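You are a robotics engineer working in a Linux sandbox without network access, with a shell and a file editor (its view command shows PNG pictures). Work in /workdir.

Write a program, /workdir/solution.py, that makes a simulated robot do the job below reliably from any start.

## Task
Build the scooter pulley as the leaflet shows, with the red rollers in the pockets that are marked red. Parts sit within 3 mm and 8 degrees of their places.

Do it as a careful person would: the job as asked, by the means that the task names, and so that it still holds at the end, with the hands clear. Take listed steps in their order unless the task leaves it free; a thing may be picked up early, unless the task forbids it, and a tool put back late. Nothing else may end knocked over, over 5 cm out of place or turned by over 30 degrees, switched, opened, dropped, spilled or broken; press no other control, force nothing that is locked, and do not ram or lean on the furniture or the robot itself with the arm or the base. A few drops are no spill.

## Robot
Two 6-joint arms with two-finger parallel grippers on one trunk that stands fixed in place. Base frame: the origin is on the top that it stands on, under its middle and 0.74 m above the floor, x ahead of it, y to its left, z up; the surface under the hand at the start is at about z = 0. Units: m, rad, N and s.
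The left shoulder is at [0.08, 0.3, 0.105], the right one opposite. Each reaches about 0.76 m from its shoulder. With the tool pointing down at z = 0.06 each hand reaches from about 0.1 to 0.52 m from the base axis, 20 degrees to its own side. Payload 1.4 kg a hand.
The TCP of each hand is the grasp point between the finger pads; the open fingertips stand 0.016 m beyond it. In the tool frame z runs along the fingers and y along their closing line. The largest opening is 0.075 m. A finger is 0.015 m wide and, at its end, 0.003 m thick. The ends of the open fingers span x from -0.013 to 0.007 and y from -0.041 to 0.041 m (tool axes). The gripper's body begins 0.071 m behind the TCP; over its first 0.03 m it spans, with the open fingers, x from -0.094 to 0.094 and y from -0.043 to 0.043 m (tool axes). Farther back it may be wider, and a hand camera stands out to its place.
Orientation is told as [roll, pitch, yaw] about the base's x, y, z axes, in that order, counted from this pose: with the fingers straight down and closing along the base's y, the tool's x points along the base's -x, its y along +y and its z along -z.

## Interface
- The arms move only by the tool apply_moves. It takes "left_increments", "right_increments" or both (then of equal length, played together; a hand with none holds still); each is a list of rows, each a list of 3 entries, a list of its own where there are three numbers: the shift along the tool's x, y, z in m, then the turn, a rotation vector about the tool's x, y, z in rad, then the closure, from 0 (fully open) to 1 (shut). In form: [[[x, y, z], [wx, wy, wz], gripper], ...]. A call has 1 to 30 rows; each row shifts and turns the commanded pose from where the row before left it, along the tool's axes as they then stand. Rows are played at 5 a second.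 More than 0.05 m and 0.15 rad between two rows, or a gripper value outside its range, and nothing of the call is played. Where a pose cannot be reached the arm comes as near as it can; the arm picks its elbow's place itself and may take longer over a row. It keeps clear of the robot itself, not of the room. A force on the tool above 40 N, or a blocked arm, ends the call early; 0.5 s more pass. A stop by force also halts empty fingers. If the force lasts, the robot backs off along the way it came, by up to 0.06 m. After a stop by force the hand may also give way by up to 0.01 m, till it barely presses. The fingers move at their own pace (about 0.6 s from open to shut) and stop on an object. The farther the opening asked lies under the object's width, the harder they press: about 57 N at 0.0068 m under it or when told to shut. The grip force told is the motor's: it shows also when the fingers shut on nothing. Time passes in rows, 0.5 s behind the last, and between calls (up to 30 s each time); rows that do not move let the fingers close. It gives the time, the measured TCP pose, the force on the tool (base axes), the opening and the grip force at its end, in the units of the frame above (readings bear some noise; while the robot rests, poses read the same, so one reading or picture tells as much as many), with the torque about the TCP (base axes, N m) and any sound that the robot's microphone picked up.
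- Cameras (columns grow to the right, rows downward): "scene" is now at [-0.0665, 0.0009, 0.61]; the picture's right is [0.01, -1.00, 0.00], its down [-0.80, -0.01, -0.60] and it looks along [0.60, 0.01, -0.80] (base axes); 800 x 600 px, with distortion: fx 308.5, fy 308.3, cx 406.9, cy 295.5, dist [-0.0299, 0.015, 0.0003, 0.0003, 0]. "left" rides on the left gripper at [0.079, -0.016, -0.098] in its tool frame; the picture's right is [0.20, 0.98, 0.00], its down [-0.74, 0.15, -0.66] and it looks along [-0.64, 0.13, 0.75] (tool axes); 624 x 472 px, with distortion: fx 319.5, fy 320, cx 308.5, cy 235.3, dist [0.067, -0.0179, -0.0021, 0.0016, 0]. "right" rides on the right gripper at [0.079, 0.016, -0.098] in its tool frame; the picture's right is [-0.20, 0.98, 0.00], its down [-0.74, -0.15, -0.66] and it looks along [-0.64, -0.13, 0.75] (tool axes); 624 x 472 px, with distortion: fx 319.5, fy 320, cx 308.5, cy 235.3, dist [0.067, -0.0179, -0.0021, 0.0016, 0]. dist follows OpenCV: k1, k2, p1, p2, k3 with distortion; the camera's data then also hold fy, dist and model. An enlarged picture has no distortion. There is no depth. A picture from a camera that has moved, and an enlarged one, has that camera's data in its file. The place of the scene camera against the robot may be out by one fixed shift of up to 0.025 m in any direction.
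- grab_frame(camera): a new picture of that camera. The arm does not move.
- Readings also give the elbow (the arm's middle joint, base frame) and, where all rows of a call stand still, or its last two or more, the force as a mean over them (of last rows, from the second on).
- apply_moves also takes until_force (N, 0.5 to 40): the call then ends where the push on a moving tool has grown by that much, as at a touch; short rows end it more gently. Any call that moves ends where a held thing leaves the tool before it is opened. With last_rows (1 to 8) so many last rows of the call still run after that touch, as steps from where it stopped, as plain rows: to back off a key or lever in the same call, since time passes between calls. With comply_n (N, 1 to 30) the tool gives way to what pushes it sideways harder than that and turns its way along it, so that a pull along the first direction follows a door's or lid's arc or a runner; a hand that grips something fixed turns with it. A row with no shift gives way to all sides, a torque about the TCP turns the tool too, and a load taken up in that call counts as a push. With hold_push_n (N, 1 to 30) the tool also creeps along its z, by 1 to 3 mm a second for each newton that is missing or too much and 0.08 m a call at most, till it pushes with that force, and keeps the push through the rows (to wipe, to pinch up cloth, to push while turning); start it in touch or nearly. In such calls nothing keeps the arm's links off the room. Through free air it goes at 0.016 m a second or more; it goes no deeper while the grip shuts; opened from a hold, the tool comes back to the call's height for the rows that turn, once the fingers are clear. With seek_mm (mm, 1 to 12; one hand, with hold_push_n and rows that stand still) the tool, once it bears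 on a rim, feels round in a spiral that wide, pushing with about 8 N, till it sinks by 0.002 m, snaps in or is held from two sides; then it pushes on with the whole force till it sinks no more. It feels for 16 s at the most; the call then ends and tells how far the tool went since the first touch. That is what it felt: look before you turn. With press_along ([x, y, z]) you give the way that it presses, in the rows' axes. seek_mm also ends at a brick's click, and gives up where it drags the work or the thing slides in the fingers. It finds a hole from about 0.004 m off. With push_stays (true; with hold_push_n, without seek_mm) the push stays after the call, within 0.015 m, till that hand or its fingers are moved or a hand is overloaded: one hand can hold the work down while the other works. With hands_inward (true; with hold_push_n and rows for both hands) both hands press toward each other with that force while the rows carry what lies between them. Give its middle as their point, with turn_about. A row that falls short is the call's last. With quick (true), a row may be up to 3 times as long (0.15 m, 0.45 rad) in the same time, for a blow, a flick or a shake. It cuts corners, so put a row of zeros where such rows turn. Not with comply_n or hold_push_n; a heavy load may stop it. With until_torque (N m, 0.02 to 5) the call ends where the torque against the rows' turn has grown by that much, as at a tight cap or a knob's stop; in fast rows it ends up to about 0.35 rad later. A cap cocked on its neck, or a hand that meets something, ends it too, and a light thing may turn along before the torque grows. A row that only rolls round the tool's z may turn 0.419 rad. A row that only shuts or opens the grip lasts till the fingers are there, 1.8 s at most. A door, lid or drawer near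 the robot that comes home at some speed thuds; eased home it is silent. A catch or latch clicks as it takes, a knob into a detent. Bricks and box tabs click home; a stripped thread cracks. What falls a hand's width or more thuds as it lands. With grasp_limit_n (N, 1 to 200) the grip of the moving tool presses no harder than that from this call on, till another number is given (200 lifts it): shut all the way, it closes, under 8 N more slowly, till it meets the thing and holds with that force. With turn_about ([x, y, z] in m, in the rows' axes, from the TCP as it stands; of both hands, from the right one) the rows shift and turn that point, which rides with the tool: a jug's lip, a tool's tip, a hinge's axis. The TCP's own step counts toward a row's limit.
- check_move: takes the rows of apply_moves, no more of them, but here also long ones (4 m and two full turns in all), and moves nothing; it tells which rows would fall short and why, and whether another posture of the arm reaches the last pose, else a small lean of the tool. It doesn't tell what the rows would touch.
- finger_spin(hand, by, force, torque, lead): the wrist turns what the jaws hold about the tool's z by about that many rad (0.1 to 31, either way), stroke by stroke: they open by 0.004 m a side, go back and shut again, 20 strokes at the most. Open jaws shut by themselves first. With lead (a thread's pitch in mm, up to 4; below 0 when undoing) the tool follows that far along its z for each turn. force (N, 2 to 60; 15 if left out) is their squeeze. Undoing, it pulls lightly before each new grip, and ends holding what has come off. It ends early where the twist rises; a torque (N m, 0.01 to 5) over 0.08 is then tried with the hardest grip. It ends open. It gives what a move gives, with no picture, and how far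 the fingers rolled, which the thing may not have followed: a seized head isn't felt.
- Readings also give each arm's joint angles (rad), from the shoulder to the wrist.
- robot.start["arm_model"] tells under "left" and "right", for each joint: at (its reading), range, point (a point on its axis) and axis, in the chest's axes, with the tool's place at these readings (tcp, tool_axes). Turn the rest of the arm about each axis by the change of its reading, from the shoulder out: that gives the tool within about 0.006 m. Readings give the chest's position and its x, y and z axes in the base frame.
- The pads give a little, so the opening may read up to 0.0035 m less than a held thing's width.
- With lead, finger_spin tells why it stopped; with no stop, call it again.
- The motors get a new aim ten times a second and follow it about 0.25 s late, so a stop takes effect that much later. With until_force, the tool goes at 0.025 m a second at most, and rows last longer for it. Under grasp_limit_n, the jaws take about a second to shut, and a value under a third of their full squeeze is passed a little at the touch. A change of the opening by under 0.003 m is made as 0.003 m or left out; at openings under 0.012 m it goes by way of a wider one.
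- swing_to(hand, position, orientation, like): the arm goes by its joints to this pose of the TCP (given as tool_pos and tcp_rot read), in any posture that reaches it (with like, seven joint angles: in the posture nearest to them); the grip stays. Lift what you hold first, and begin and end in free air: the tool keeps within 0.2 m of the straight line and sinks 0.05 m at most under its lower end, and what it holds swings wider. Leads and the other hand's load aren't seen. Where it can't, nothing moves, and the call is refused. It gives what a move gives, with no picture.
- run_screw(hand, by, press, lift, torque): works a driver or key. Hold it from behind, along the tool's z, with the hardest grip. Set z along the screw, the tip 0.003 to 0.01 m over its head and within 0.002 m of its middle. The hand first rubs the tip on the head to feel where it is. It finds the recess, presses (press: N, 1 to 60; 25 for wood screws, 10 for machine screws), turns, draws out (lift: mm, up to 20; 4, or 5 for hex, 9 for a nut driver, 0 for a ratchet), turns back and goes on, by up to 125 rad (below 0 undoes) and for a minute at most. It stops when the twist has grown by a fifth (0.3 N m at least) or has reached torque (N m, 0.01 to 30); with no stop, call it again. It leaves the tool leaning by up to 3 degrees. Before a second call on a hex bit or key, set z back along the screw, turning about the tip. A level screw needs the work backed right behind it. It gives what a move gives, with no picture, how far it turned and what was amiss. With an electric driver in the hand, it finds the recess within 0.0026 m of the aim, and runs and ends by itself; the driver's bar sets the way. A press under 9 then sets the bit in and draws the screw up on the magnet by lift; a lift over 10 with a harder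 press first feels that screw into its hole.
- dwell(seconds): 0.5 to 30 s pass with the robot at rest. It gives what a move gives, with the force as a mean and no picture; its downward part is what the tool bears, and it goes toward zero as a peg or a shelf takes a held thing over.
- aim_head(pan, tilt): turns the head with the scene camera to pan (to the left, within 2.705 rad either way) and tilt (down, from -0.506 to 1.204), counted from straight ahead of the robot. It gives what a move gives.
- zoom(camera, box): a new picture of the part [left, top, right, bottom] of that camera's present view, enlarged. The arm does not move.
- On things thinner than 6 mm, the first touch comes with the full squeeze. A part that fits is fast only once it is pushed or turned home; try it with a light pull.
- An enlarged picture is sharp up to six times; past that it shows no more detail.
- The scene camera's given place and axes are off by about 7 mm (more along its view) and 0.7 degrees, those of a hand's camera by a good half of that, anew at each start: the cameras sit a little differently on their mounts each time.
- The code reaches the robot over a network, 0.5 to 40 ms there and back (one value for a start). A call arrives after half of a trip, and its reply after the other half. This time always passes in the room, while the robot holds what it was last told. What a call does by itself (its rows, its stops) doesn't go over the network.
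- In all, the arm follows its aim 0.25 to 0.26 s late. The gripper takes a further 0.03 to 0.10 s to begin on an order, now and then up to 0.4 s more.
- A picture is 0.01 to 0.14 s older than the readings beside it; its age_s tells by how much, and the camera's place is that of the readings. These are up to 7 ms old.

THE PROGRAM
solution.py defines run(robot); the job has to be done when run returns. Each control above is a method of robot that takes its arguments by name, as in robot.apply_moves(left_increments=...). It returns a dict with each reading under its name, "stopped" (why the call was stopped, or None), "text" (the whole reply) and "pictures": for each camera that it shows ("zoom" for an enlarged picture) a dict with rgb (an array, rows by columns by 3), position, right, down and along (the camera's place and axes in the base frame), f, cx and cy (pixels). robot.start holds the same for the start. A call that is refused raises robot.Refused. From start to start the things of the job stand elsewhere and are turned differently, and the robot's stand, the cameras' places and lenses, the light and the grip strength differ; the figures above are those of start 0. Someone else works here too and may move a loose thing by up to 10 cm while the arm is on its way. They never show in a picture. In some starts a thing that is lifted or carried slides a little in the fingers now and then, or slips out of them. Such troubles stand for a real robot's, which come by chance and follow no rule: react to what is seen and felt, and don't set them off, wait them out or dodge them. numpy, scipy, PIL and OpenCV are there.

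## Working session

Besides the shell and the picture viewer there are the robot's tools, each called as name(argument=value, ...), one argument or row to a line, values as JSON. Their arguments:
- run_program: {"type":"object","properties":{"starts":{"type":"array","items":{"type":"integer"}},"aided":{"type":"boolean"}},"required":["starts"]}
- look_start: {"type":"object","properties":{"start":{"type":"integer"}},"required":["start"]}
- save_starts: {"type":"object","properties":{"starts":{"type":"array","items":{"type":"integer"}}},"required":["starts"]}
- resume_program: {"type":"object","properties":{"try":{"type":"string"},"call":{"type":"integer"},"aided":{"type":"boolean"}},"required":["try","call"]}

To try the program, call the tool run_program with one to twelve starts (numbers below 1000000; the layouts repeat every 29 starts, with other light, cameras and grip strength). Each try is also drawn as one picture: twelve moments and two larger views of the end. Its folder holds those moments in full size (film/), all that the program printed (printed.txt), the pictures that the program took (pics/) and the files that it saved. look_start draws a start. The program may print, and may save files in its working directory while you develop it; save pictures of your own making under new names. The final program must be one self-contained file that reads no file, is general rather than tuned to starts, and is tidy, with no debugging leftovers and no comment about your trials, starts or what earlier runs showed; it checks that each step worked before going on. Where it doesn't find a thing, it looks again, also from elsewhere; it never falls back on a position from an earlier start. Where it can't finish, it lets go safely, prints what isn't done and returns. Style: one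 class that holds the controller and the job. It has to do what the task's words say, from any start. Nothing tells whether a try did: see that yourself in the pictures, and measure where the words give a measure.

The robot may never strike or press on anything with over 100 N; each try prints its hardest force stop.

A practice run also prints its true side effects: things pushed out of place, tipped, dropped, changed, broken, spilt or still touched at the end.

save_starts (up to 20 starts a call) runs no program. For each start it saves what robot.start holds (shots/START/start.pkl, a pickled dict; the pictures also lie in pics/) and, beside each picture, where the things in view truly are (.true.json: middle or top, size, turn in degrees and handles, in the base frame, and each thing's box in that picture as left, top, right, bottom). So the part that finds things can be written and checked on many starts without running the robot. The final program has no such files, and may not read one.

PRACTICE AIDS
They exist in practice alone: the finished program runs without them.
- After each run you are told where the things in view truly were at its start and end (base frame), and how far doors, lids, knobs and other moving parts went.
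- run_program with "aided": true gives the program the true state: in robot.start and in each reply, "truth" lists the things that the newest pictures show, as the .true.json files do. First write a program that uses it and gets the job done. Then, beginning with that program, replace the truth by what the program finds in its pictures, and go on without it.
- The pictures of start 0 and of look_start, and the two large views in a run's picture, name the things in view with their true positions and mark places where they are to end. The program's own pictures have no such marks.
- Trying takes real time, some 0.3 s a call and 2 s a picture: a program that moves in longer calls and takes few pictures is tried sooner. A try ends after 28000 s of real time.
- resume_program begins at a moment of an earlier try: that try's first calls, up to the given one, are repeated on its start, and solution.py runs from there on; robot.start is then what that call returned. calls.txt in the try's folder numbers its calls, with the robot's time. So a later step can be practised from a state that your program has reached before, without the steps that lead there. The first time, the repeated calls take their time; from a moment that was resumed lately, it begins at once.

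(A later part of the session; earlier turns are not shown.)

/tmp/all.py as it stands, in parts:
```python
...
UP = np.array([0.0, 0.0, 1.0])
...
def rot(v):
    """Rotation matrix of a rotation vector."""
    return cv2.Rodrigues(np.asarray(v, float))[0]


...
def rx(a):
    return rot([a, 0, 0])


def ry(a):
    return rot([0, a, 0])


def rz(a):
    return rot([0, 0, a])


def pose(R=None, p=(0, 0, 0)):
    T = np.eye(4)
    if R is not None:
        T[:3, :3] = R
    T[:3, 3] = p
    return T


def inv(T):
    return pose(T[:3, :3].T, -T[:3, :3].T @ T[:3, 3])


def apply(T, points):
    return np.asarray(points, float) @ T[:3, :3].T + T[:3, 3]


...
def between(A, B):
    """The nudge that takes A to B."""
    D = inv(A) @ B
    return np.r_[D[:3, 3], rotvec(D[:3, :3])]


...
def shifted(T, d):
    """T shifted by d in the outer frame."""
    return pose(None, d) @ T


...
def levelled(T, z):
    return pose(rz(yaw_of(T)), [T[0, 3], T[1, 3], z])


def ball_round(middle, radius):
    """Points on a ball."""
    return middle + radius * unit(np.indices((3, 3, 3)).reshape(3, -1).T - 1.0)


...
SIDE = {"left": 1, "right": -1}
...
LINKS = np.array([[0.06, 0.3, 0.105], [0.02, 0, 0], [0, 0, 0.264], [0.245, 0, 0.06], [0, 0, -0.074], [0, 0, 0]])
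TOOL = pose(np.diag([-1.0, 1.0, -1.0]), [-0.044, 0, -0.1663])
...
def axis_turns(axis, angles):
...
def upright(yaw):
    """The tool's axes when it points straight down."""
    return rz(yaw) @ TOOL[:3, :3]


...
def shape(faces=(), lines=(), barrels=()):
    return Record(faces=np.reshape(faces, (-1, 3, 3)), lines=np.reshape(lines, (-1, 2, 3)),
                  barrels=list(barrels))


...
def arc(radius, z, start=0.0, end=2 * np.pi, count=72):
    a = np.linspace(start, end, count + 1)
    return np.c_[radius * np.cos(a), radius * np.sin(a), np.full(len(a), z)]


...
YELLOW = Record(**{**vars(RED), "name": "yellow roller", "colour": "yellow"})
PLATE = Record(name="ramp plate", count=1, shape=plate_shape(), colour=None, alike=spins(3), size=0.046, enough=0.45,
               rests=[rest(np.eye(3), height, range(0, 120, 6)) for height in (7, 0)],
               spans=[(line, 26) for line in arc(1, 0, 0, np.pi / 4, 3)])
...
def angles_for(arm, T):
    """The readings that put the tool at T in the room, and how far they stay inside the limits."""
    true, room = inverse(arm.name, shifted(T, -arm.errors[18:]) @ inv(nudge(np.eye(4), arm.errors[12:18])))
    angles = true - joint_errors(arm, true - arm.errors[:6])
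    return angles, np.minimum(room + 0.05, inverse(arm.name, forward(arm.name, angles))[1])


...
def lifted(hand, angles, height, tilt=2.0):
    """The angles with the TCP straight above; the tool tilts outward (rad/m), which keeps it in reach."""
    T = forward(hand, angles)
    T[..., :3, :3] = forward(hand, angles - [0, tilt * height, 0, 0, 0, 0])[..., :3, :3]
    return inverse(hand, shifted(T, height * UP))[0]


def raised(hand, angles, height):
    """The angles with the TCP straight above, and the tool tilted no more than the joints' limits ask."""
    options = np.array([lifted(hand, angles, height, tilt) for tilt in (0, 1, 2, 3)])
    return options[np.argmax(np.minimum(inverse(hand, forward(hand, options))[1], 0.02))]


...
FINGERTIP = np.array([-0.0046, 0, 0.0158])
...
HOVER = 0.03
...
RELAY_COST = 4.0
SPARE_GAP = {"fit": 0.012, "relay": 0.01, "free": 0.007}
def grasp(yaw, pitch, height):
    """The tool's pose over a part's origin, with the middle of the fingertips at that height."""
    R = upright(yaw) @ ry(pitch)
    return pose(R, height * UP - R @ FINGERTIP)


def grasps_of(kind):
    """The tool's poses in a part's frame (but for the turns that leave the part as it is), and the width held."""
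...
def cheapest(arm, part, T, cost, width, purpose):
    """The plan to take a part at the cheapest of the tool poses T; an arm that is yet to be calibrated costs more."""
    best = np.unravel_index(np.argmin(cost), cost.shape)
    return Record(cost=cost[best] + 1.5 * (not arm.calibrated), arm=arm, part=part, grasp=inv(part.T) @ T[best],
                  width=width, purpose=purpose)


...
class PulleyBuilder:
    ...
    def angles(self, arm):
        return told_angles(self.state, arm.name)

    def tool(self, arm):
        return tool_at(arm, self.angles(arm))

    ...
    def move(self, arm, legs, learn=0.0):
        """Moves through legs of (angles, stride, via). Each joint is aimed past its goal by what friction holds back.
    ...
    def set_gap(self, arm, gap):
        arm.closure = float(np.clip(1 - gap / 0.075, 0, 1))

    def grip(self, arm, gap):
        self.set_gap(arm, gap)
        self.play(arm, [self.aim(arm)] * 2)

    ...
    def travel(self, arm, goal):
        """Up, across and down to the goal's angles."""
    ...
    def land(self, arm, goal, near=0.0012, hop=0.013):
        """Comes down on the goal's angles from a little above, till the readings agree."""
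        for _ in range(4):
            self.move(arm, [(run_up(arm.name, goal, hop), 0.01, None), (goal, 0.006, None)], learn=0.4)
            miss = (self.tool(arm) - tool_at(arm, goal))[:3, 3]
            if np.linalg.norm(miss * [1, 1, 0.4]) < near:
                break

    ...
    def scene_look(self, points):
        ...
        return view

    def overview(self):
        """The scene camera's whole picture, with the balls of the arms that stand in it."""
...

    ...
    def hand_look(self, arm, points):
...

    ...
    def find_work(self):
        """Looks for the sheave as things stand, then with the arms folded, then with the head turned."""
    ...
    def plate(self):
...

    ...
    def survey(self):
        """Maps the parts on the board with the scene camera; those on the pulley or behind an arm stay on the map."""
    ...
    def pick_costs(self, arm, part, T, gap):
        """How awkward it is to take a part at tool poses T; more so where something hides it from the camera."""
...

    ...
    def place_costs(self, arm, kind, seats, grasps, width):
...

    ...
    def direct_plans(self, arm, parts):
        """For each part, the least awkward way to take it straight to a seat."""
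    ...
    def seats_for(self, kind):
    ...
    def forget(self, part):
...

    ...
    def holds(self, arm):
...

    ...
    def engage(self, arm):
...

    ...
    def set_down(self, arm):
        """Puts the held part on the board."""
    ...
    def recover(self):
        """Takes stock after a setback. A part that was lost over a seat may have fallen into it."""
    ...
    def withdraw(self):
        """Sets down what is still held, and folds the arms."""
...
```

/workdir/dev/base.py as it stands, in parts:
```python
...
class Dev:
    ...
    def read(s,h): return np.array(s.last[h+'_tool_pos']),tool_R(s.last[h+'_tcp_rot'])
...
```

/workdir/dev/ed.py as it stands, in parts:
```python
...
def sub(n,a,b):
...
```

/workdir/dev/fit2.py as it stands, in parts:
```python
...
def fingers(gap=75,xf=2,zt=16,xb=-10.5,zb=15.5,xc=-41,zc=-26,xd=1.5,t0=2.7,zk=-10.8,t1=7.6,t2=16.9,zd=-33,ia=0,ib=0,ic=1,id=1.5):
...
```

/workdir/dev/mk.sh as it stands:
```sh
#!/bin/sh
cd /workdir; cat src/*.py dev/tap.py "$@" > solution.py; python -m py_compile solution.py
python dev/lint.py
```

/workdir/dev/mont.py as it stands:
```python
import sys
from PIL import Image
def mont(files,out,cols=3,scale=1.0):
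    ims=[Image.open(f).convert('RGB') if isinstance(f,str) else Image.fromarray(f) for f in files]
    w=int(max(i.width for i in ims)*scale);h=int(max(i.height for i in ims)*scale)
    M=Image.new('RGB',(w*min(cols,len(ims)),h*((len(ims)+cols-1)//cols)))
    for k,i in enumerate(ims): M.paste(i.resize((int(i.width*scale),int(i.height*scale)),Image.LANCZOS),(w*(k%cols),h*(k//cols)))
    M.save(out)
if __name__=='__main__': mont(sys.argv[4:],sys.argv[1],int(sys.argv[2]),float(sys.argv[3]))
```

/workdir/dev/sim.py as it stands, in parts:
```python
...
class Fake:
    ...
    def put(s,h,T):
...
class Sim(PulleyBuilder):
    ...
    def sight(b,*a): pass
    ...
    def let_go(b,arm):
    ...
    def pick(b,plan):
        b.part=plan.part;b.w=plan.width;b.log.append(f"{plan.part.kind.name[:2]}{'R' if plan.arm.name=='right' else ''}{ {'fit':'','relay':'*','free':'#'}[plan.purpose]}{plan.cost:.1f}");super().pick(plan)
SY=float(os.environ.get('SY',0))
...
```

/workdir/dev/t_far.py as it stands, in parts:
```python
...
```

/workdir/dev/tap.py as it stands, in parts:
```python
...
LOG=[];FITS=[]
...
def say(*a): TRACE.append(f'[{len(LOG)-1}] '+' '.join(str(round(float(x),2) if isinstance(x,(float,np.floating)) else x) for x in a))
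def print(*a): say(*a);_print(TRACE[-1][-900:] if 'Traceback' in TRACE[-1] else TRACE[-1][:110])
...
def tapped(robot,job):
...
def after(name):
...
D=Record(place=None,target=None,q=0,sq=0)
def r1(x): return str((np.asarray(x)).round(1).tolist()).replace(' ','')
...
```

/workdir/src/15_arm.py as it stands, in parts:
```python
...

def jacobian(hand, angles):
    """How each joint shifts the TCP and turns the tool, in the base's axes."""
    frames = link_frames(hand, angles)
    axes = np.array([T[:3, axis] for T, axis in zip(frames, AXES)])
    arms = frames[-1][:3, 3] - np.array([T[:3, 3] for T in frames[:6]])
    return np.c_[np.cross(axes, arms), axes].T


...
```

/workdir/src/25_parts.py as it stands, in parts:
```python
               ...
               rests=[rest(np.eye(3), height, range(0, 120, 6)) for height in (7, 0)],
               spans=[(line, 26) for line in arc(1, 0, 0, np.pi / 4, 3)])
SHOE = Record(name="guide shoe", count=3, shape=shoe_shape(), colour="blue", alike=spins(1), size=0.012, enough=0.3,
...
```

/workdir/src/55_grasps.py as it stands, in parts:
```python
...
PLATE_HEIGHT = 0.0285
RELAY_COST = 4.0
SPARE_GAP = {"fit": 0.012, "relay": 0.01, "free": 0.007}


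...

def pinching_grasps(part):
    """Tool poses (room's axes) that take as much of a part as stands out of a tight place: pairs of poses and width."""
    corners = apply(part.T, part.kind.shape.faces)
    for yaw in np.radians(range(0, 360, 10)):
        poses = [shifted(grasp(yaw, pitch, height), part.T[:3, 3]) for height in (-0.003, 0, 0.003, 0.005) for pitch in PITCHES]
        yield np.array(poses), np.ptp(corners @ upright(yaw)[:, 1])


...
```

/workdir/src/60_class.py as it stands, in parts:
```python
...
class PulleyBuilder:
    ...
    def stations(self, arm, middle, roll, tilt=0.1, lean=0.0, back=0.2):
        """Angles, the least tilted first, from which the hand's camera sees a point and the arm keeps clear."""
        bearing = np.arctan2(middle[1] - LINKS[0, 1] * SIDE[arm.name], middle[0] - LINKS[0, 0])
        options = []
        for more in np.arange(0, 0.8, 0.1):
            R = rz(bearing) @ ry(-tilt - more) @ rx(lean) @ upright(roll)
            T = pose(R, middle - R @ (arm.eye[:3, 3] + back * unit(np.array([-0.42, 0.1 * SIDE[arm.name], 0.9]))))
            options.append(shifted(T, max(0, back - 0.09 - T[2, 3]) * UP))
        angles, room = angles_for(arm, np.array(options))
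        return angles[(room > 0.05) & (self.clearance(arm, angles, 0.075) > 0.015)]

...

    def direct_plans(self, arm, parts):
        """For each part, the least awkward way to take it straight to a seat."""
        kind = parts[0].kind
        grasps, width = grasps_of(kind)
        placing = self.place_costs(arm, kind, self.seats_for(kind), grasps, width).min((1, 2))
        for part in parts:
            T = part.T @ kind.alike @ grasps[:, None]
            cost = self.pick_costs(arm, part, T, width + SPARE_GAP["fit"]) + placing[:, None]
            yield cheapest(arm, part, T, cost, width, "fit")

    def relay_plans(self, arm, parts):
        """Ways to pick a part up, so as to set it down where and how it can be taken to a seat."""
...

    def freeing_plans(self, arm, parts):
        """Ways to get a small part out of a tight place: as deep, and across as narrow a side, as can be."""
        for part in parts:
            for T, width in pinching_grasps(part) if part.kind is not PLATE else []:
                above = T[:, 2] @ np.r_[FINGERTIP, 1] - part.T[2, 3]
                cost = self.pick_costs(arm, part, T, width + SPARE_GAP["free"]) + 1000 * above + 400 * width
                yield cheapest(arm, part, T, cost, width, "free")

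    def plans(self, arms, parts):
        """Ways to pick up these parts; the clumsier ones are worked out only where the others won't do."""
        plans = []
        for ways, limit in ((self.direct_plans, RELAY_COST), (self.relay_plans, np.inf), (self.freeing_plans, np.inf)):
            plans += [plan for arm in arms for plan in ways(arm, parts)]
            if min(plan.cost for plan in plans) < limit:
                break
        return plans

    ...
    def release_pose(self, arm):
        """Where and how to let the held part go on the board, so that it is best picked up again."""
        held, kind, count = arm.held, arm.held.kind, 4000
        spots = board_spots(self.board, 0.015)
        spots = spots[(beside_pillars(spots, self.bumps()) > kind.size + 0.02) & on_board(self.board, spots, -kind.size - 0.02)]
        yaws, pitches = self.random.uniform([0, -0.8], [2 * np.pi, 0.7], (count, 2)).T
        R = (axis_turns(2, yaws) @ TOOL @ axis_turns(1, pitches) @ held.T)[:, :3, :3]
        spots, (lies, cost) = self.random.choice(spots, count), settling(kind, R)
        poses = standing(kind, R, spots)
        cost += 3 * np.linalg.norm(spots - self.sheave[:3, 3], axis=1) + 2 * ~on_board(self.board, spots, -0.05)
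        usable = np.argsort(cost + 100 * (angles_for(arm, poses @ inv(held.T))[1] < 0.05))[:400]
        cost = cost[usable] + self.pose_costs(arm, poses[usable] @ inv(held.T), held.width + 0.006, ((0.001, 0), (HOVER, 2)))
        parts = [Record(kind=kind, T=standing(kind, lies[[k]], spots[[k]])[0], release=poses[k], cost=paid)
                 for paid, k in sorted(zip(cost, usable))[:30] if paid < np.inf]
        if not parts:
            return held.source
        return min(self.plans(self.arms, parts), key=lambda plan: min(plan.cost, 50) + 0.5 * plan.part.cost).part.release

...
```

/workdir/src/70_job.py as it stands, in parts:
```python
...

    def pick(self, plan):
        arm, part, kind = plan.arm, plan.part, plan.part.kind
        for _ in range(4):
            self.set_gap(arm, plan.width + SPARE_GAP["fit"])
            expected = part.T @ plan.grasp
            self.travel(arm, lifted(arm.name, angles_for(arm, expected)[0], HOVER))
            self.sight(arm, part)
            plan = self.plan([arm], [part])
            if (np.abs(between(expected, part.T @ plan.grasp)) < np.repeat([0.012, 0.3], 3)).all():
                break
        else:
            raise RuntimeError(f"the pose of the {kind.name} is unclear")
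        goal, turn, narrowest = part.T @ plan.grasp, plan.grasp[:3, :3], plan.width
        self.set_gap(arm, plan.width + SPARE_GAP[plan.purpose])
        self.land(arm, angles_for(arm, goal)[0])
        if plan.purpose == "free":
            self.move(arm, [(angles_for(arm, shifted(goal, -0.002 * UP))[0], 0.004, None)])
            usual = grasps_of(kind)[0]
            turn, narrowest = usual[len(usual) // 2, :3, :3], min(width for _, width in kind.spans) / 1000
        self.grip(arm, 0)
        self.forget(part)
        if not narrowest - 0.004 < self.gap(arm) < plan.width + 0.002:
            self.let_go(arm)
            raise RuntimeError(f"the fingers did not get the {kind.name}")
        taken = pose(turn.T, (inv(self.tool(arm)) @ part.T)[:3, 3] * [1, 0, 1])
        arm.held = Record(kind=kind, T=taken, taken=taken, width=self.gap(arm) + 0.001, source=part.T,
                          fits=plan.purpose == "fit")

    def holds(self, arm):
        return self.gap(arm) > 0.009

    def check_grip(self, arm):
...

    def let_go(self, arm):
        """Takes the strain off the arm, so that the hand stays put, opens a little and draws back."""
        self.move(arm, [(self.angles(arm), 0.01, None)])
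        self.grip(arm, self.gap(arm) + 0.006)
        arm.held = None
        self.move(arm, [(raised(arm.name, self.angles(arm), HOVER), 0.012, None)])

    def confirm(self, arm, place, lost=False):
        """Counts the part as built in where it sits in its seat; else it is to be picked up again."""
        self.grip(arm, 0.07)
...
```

View /tmp/m.png

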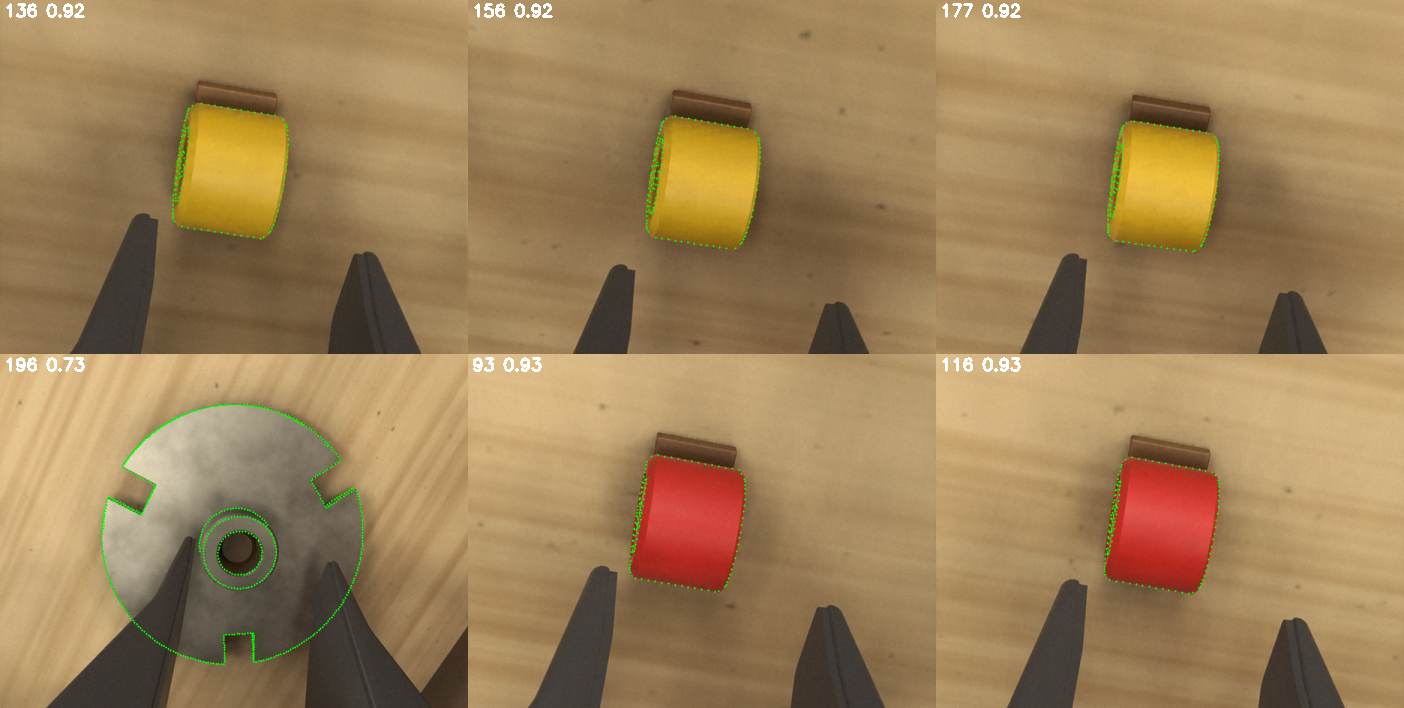

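```bash
cd /workdir && python - <<'E'
exec(open('dev/lib.py').read())
ims=[]
for s in (20,21,23,26,28,22):
    im=cv2.imread(f'runs/024_start{s}/film.png')[600:,:,::-1];ims.append(cv2.resize(im,(800,250),interpolation=cv2.INTER_AREA))
mont(ims,'/tmp/m.png',2)
im=cv2.imread(sorted(glob.glob('runs/024_start22/film/*'))[-1]);print(im.shape)
cv2.imwrite('/tmp/a.png',cv2.resize(im[290:410,330:490],None,fx=6,fy=6,interpolation=cv2.INTER_CUBIC))
E
```

```text
(400, 640, 3)
```

View /tmp/a.png

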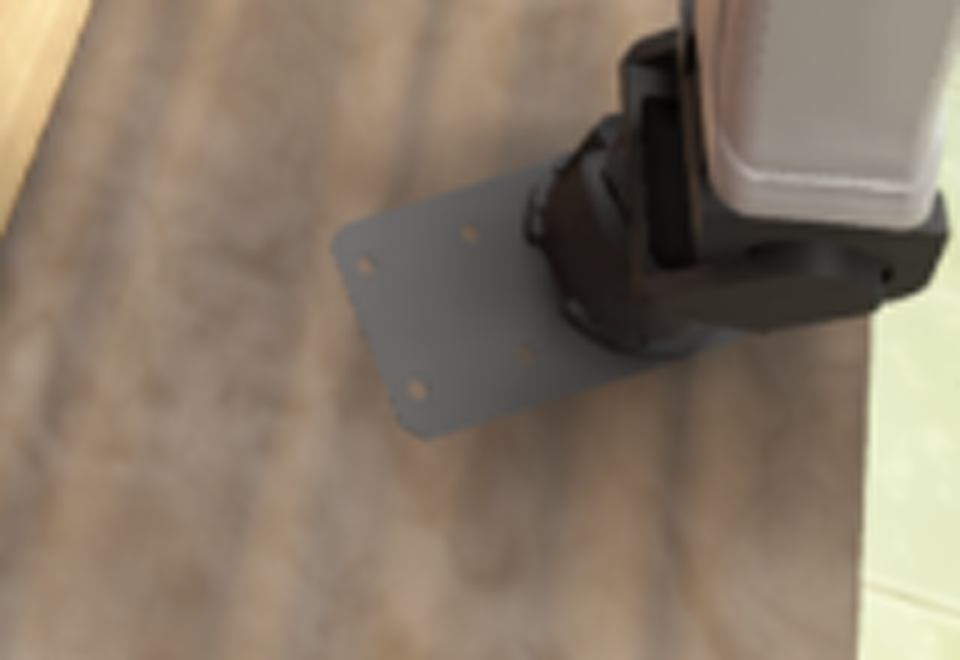

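View /tmp/m.png

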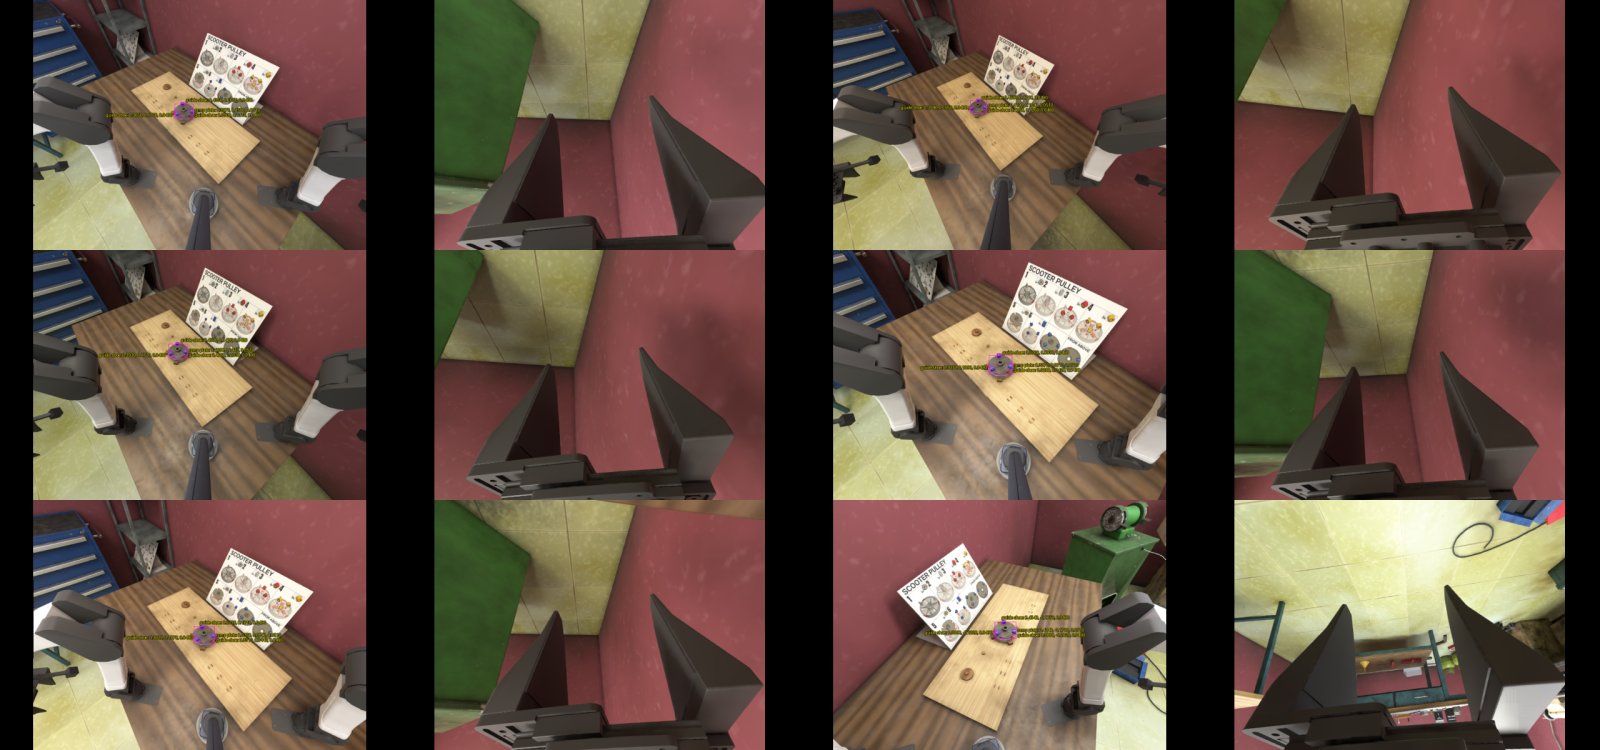

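```bash
cd /workdir && python - <<'E'
import cv2
im=cv2.imread('runs/024_start22/film.png')[600:]
cv2.imwrite('/tmp/a.png',cv2.resize(im[235:300,240:330],None,fx=7,fy=7,interpolation=cv2.INTER_CUBIC))
E
```

```text
(no output)
```

View /tmp/a.png

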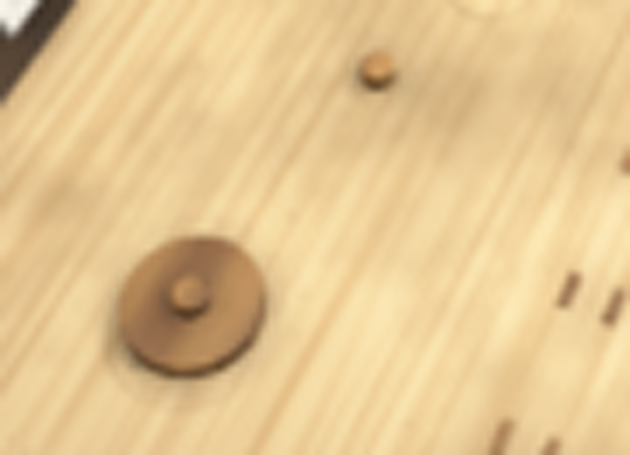

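```bash
cd /workdir && cat dev/ed.py
PYTHONPATH=dev python - <<'E'
from ed import *
sub(55,'SPARE_GAP = {"fit": 0.012, "relay": 0.01, "free": 0.007}','SPARE_GAP = {"fit": 0.012, "relay": 0.01, "stretch": 0.007, "scoop": 0.047, "free": 0.007}')
sub(55,'def pinching_grasps(part):','''def stretching_grasps(part, bearing):
    """Tool poses (room's axes) that reach far out along a bearing: triples of poses, width and cost.

    The hand lies low, and is rolled to keep its camera off the ground; the fingertips' corners do the holding.
    """
    pitch, lean, roll = np.radians(np.mgrid[-70:-39:1.5, -16:17:4, -69:70:3].reshape(3, -1))
    poses = pose(rz(bearing), part.T[:3, 3]) @ axis_turns(1, pitch) @ axis_turns(0, lean) @ axis_turns(2, roll)
    poses = poses @ pose(upright(0)) @ pose(None, [0.002, 0, -0.0145])
    ground = apply(part.T, part.kind.shape.faces)[..., 2].min()
    for line, width in part.kind.spans:
        skew = 1 - np.square((part.T @ part.kind.alike)[:, :3, :3] @ line @ poses[:, :3, 1].T).max(0)
        T, skew = poses[skew < 0.08], skew[skew < 0.08]
        slope = T[:, 2, 1]
        corner = T[:, 2] @ [0.002, 0, 0.016, 1] - np.abs(slope) * (width / 2000 + SPARE_GAP["stretch"] / 2 + 0.003)
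        T[:, :3, 3] += (UP - slope[:, None] * T[:, :3, 1]) * ((ground + 0.002 - corner).clip(0) / (1 - slope ** 2))[:, None]
        if len(T):
            yield T, width / 1000, 20 * (slope ** 2 + skew)


def scooping_grasps(plate):
    """Tool poses (room's axes) with one finger slid under the rim of a raised plate, between its notches.

    They come in pairs of poses and lead: the tool's steeper pose short of the rim, in its own frame.
    """
    for side in (1, -1):
        toe = pose(None, FINGERTIP + [0, side * (SPARE_GAP["scoop"] / 2 + 0.0045), 0])
        ground = levelled(plate.T, plate.T[2, 3] - 0.006)
        poses = [ground @ pose(rz(np.radians(sector + turn))) @ pose(ry(-pitch) @ upright(side * np.pi / 2), [-0.038, 0, 0])
                 for sector in (0, 120, 240) for turn in range(-36, 37, 6) for pitch in np.radians(range(60, 72, 2))]
        yield np.array(poses) @ inv(toe), toe @ pose(rx(-0.3 * side), [0, 0.009 * side, -0.022]) @ inv(toe)


def pinching_grasps(part):''')
put(55,'cheapest','''def cheapest(arm, part, T, cost, width, purpose, lead=np.eye(4)):
    """The plan to take a part at the cheapest of the tool poses T; an arm that is yet to be calibrated costs more."""
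    best = np.unravel_index(np.argmin(cost), cost.shape)
    return Record(cost=cost[best] + NEW_ARM_COST * (not arm.calibrated), arm=arm, part=part, grasp=inv(part.T) @ T[best],
                  width=width, purpose=purpose, lead=lead)


def squared_up(kind, R):
    """A part's axes R in the tool's frame, once the fingers have turned its nearest span onto their closing line."""
    lines = np.concatenate([R @ kind.alike[:, :3, :3] @ line for line, _ in kind.spans])
    line = lines[np.argmax(np.abs(lines[:, 1]))]
    return rot(np.cross(line, Y) * np.sign(line[1])) @ R
''')
sub(55,'RELAY_COST = 4.0\n','RELAY_COST = 4.0\nNEW_ARM_COST = 1.5\n')
sub(25,"spans=[(line, 26) for line in arc(1, 0, 0, np.pi / 4, 3)])","spans=[(line, 26) for line in arc(1, 0, 0, np.pi / 4, 3)] + [(Z, 3)])")
put(60,'direct_plans','''    def direct_plans(self, arm, parts):
        """For each part, the least awkward way to take it straight to a seat; what no relay could spare isn't counted."""
        kind = parts[0].kind
        grasps, width = grasps_of(kind)
        placing = {one.name: self.place_costs(one, kind, self.seats_for(kind), grasps, width).min((1, 2)) for one in self.arms}
        least = min(100, *[placing[one.name].min() + NEW_ARM_COST * (not one.calibrated) for one in self.arms])
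        for part in parts:
            T = part.T @ kind.alike @ grasps[:, None]
            cost = self.pick_costs(arm, part, T, width + SPARE_GAP["fit"]) + placing[arm.name][:, None] - least
            yield cheapest(arm, part, T, cost, width, "fit")
''')
sub(60,'    def freeing_plans(self, arm, parts):','''    def far_plans(self, arm, parts):
        """Ways to bring in a part that lies beyond the reach of level fingers."""
        for part in parts:
            if part.kind is PLATE:
                gap = 0.003 + SPARE_GAP["scoop"]
                for T, lead in scooping_grasps(part):
                    cost = self.pick_costs(arm, part, T, gap) + self.pick_costs(arm, part, T @ lead, gap)
                    yield cheapest(arm, part, T, cost, 0.003, "scoop", lead)
            else:
                for T, width, cost in stretching_grasps(part, bearing_of(arm.name, part.T[:3, 3])):
                    cost += self.pick_costs(arm, part, T, width + SPARE_GAP["stretch"])
                    yield cheapest(arm, part, T, cost, width, "stretch")

    def freeing_plans(self, arm, parts):''')
sub(60,'''        for ways, limit in ((self.direct_plans, RELAY_COST), (self.relay_plans, np.inf), (self.freeing_plans, np.inf)):
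            plans += [plan for arm in arms for plan in ways(arm, parts)]
            if min(plan.cost for plan in plans) < limit:''','''        for ways in (self.direct_plans, self.relay_plans, self.far_plans, self.freeing_plans):
            plans += [plan for arm in arms for plan in ways(arm, parts)]
            if min(plan.cost for plan in plans) < (RELAY_COST if ways == self.direct_plans else np.inf):''')
sub(60,'''        bearing = np.arctan2(middle[1] - LINKS[0, 1] * SIDE[arm.name], middle[0] - LINKS[0, 0])
        options = []''','''        options = []''')
sub(60,'R = rz(bearing) @ ry(-tilt - more)','R = rz(bearing_of(arm.name, middle)) @ ry(-tilt - more)')
sub(15,'def jacobian(hand, angles):','''def bearing_of(hand, point):
    return np.arctan2(point[1] - LINKS[0, 1] * SIDE[hand], point[0] - LINKS[0, 0])


def jacobian(hand, angles):''')
sub(60,'''        R = (axis_turns(2, yaws) @ TOOL @ axis_turns(1, pitches) @ held.T)[:, :3, :3]
''','''        R = (axis_turns(2, yaws) @ (held.low_hand if held.low_hand is not None else TOOL @ axis_turns(1, pitches)) @ held.T)[:, :3, :3]
''')
put(70,'pick','''    def pick(self, plan):
        arm, part, kind = plan.arm, plan.part, plan.part.kind
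        for _ in range(4):
            self.set_gap(arm, plan.width + max(SPARE_GAP["fit"], SPARE_GAP[plan.purpose]))
            expected = part.T @ plan.grasp @ plan.lead
            self.travel(arm, lifted(arm.name, angles_for(arm, expected)[0], HOVER))
            self.sight(arm, part)
            plan = self.plan([arm], [part])
            if (np.abs(between(expected, part.T @ plan.grasp @ plan.lead)) < np.repeat([0.012, 0.3], 3)).all():
                break
        else:
            raise RuntimeError(f"the pose of the {kind.name} is unclear")
        goal, turn, narrowest = part.T @ plan.grasp, plan.grasp[:3, :3].T, plan.width
        self.set_gap(arm, plan.width + SPARE_GAP[plan.purpose])
        self.land(arm, angles_for(arm, goal @ plan.lead)[0])
        if plan.purpose not in ("fit", "relay"):
            self.move(arm, [(angles_for(arm, shifted(goal, -0.002 * UP))[0], 0.004, None)])
            turn = squared_up(kind, turn)
        if plan.purpose == "free":
            usual = grasps_of(kind)[0]
            turn, narrowest = usual[len(usual) // 2, :3, :3].T, min(width for _, width in kind.spans) / 1000
        self.grip(arm, 0)
        self.forget(part)
        taken = pose(turn, (inv(self.tool(arm)) @ part.T)[:3, 3] * [1, 0, 1])
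        arm.held = Record(kind=kind, T=taken, taken=taken, width=self.gap(arm) + 0.001, source=part.T, plan=plan,
                          fits=plan.purpose == "fit", low_hand=goal if plan.purpose in ("stretch", "scoop") else None)
        if not max(narrowest - 0.004, 0.001) < self.gap(arm) < plan.width + 0.002:
            self.let_go(arm)
            raise RuntimeError(f"the fingers did not get the {kind.name}")
''')
put(70,'holds','''    def holds(self, arm):
        return self.gap(arm) > min(0.009, arm.held.plan.width - 0.002)
''')
put(70,'let_go','''    def let_go(self, arm):
        """Takes the strain off the arm, so that the hand stays put, opens a little and draws back."""
        plan, arm.held = arm.held.plan, None
        self.move(arm, [(self.angles(arm), 0.01, None)])
        self.grip(arm, self.gap(arm) + {"scoop": SPARE_GAP["scoop"], "stretch": 0.012}.get(plan.purpose, 0.006))
        if plan.purpose == "scoop":
            self.move(arm, [(angles_for(arm, self.tool(arm) @ plan.lead)[0], 0.008, None)])
        self.move(arm, [(raised(arm.name, self.angles(arm), HOVER), 0.012, None)])
''')
E
sed -i "s/{ {'fit':'','relay':'\*','free':'#'}/{ {'fit':'','relay':'*','free':'#','stretch':'>','scoop':'_'}/" dev/sim.py; time python dev/sim.py 0 1 1 25 27
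```

```text
import glob
def F(n): return glob.glob(f'/workdir/src/{n}_*.py')[0] if isinstance(n,int) else n
def sub(n,a,b):
    f=F(n);s=open(f).read();assert s.count(a)==1,(f,s.count(a),a);open(f,'w').write(s.replace(a,b))
def span(s,name):
    import re
    m=re.search(r'^( *)def '+name+r'\(',s,re.M);ind=len(m.group(1));a=m.start()
    e=re.search(r'\n\n+(?= {0,%d}\S)'%ind,s[a:]);return a,(a+e.start()+1 if e else len(s))
def put(n,name,text):
    """replace function name by text (may hold several functions); empty text deletes"""
    f=F(n);s=open(f).read();a,b=span(s,name)
    open(f,'w').write(s[:a]+text.lstrip('\n')+s[b:] if text else s[:a]+s[b:].lstrip('\n'))
def show(*names):
    s=''.join(open(f).read() for f in sorted(glob.glob('/workdir/src/*.py')))
    for name in names: a,b=span(s,name);print(s[a:b])
if __name__=='__main__':
    import sys;show(*sys.argv[1:])
1 46s clr-1 cal1 boR0.5 reR0.7 reR0.6 X cal1 re0.6 X yeR>2.0 yeR0.6 yeR>5.6 yeR0.6 X yeR>12.6 ye0.5 raR_4.3 raR0.5 guR1.4 guR*4.5 guR0.8 guR>2.8 guR0.6 X
25 31s clr-1 cal1 boR0.5 reR0.5 reR0.6 X cal1 re0.7 yeR*8.4 X yeR0.6 yeR>4.6 yeR0.6 X yeR>9.7 ye0.5 raR5.7 X gu3.2 guR*4.5 guR0.9 guR*4.5 guR0.8
27 37s clr-1 cal1 boR0.6 reR0.8 reR0.6 X cal1 re0.6 X ye>2.7 yeR0.4 yeR>9.4 ye0.5 ye>15.4 yeR0.4 X raR_4.0 X raR0.7 guR1.0 gu0.6 guR*6.6 guR0.6 X
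real	1m54.390s
user	1m49.668s
sys	0m12.130s
```

```bash
cd /workdir && cat > dev/e_far.py <<'E'
# experiment: only the far relays, with extra pictures
def snap(b,arm,tag):
    b.hand_look(arm,ball_round(apply(b.tool(arm),FINGERTIP),0.03 if D.plan.purpose!='scoop' else 0.06));n=len(LOG)-1
    b.scene_look(ball_round(apply(b.tool(arm),FINGERTIP),0.1))
    tr=[(t['name'][:3],t['centre'],t.get('yaw'),t.get('tilt')) for t in LOG[-1]['r'].get('truth',[]) if t['name']==D.plan.part.kind.name]
    say('  snap',n,tag,'gap',b.gap(arm)*1e3,'tip',r1(apply(b.tool(arm),FINGERTIP)*1e3),b.state[arm.name+'_contact_force'],tr)
_grip=PulleyBuilder.grip
def grip(b,arm,gap):
    snap(b,arm,'before');_grip(b,arm,gap);snap(b,arm,'after')
PulleyBuilder.grip=grip
@after('plan')
def _(b,p,arms,parts):
    D.plan=p;T=p.part.T@p.grasp;a,room=angles_for(p.arm,T)
    say('plan',p.purpose,p.arm.name,p.cost,'part',r1(p.part.T[:3,3]*1e3),'tip',r1(apply(T,FINGERTIP)*1e3),'slope',np.degrees(np.arcsin(T[2,1])),'ang',r1(np.degrees(a)),'room',room)
@after('carry')
def _(b,r,arm,goal): snap(b,arm,'carried')
@after('let_go')
def _(b,r,arm): snap(b,arm,'left')
def job(robot):
    b=PulleyBuilder(robot);b.find_work();b.survey();b.outset=b.overview()
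    for arm in b.arms: b.engage(arm)
    for kind in (YELLOW,YELLOW,YELLOW,YELLOW,YELLOW,PLATE,PLATE):
        try:
            parts=[p for p in b.lying if p.kind is kind and p.T[0,3]>.6]
            if not parts: continue
            arm=b.plan(b.arms,parts).arm;b.engage(arm);b.pick(b.plan([arm],parts));b.set_down(arm)
        except b.setbacks as e:
            print('Setback',e);b.recover()
    b.withdraw();b.survey()
def run(robot): tapped(robot,job)
E
sh dev/mk.sh dev/e_far.py
```

```text
(no output)
```

run_program(
  starts=[1,27],
  aided=true,
)

```text
start 1: the program ran to its end; ended at 230 s after 135 calls; force stops 0; side effects: none; picture: runs/026_start1/film.png
truly, at the start (base frame, m): red roller middle [0.383, 0.01, 0.024], turned -91.0 degrees; yellow roller middle [0.633, 0.004, 0.024], turned -91.0 degrees; red roller middle [0.328, 0.011, 0.024], turned -91.0 degrees; yellow roller middle [0.688, 0.002, 0.024], turned -91.0 degrees; red roller middle [0.273, 0.012, 0.024], turned -91.0 degrees; yellow roller middle [0.743, 0.001, 0.024], turned -91.0 degrees; pulley boss middle [0.363, -0.131, 0.029], turned -87.0 degrees; ramp plate middle [0.74, -0.119, 0.03], turned 179.0 degrees; guide shoe middle [0.381, -0.204, 0.023], turned -97.0 degrees; guide shoe middle [0.622, -0.139, 0.023], turned 145.0 degrees; guide shoe middle [0.2, -0.093, 0.023], turned 52.0 degrees; leaflet middle [0.526, -0.333, 0.133], turned 179.0 degrees; pulley board middle [0.506, -0.079, 0.015], turned 179.0 degrees; pulley sheave middle [0.507, -0.059, 0.037], turned 179.0 degrees
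truly, at the end (base frame, m): red roller middle [0.383, 0.01, 0.024], turned -91.0 degrees; yellow roller middle [0.551, 0.004, 0.024], turned -127.0 degrees; red roller middle [0.328, 0.011, 0.024], turned -91.0 degrees; yellow roller middle [0.427, -0.033, 0.024], turned 40.0 degrees; red roller middle [0.273, 0.012, 0.024], turned -91.0 degrees; yellow roller middle [0.743, 0.001, 0.024], turned -91.0 degrees; pulley boss middle [0.367, -0.139, 0.029], turned -86.0 degrees; ramp plate middle [0.311, -0.084, 0.023], turned -69.0 degrees; guide shoe middle [0.381, -0.204, 0.023], turned -97.0 degrees; guide shoe middle [0.557, -0.135, 0.023], turned 116.0 degrees; guide shoe middle [0.2, -0.093, 0.023], turned 52.0 degrees; leaflet middle [0.526, -0.333, 0.133], turned 179.0 degrees; pulley board middle [0.506, -0.079, 0.015], turned 179.0 degrees; pulley sheave middle [0.507, -0.059, 0.037], turned 179.0 degrees
[61] Setback the yellow roller is no longer where it was seen

start 27: the program ran to its end; ended at 363 s after 230 calls; force stops 0; side effects: none; picture: runs/026_start27/film.png
truly, at the start (base frame, m): red roller middle [0.409, 0.02, 0.024], turned -90.0 degrees; yellow roller middle [0.659, 0.019, 0.024], turned -90.0 degrees; red roller middle [0.354, 0.02, 0.024], turned -90.0 degrees; yellow roller middle [0.714, 0.018, 0.024], turned -90.0 degrees; red roller middle [0.299, 0.02, 0.024], turned -90.0 degrees; yellow roller middle [0.769, 0.018, 0.024], turned -90.0 degrees; pulley boss middle [0.348, -0.186, 0.029], turned 110.0 degrees; ramp plate middle [0.768, -0.102, 0.03], turned 180.0 degrees; guide shoe middle [0.385, -0.104, 0.023], turned -39.0 degrees; guide shoe middle [0.602, -0.196, 0.023], turned 142.0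 degrees; guide shoe middle [0.22, -0.061, 0.023], turned 56.0 degrees; leaflet middle [0.536, -0.323, 0.133], turned 180.0 degrees; pulley board middle [0.534, -0.066, 0.015], turned 180.0 degrees; pulley sheave middle [0.534, -0.046, 0.037], turned 180.0 degrees
truly, at the end (base frame, m): red roller middle [0.409, 0.02, 0.024], turned -90.0 degrees; yellow roller middle [0.461, -0.017, 0.024], turned -160.0 degrees; red roller middle [0.354, 0.02, 0.024], turned -90.0 degrees; yellow roller middle [0.454, 0.026, 0.024], turned 27.0 degrees; red roller middle [0.299, 0.02, 0.024], turned -90.0 degrees; yellow roller middle [0.771, 0.018, 0.024], turned -90.0 degrees; pulley boss middle [0.348, -0.186, 0.029], turned 110.0 degrees; ramp plate middle [0.318, -0.072, 0.023], turned -139.0 degrees; guide shoe middle [0.385, -0.104, 0.023], turned -39.0 degrees; guide shoe middle [0.602, -0.196, 0.023], turned 142.0 degrees; guide shoe middle [0.22, -0.061, 0.023], turned 56.0 degrees; leaflet middle [0.536, -0.323, 0.133], turned 180.0 degrees; pulley board middle [0.534, -0.066, 0.015], turned 180.0 degrees; pulley sheave middle [0.534, -0.046, 0.037], turned 180.0 degrees
[133] Setback the fingers did not get the yellow roller
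[161] Setback the fingers did not get the yellow roller
[188] Setback the fingers did not get the yellow roller
```

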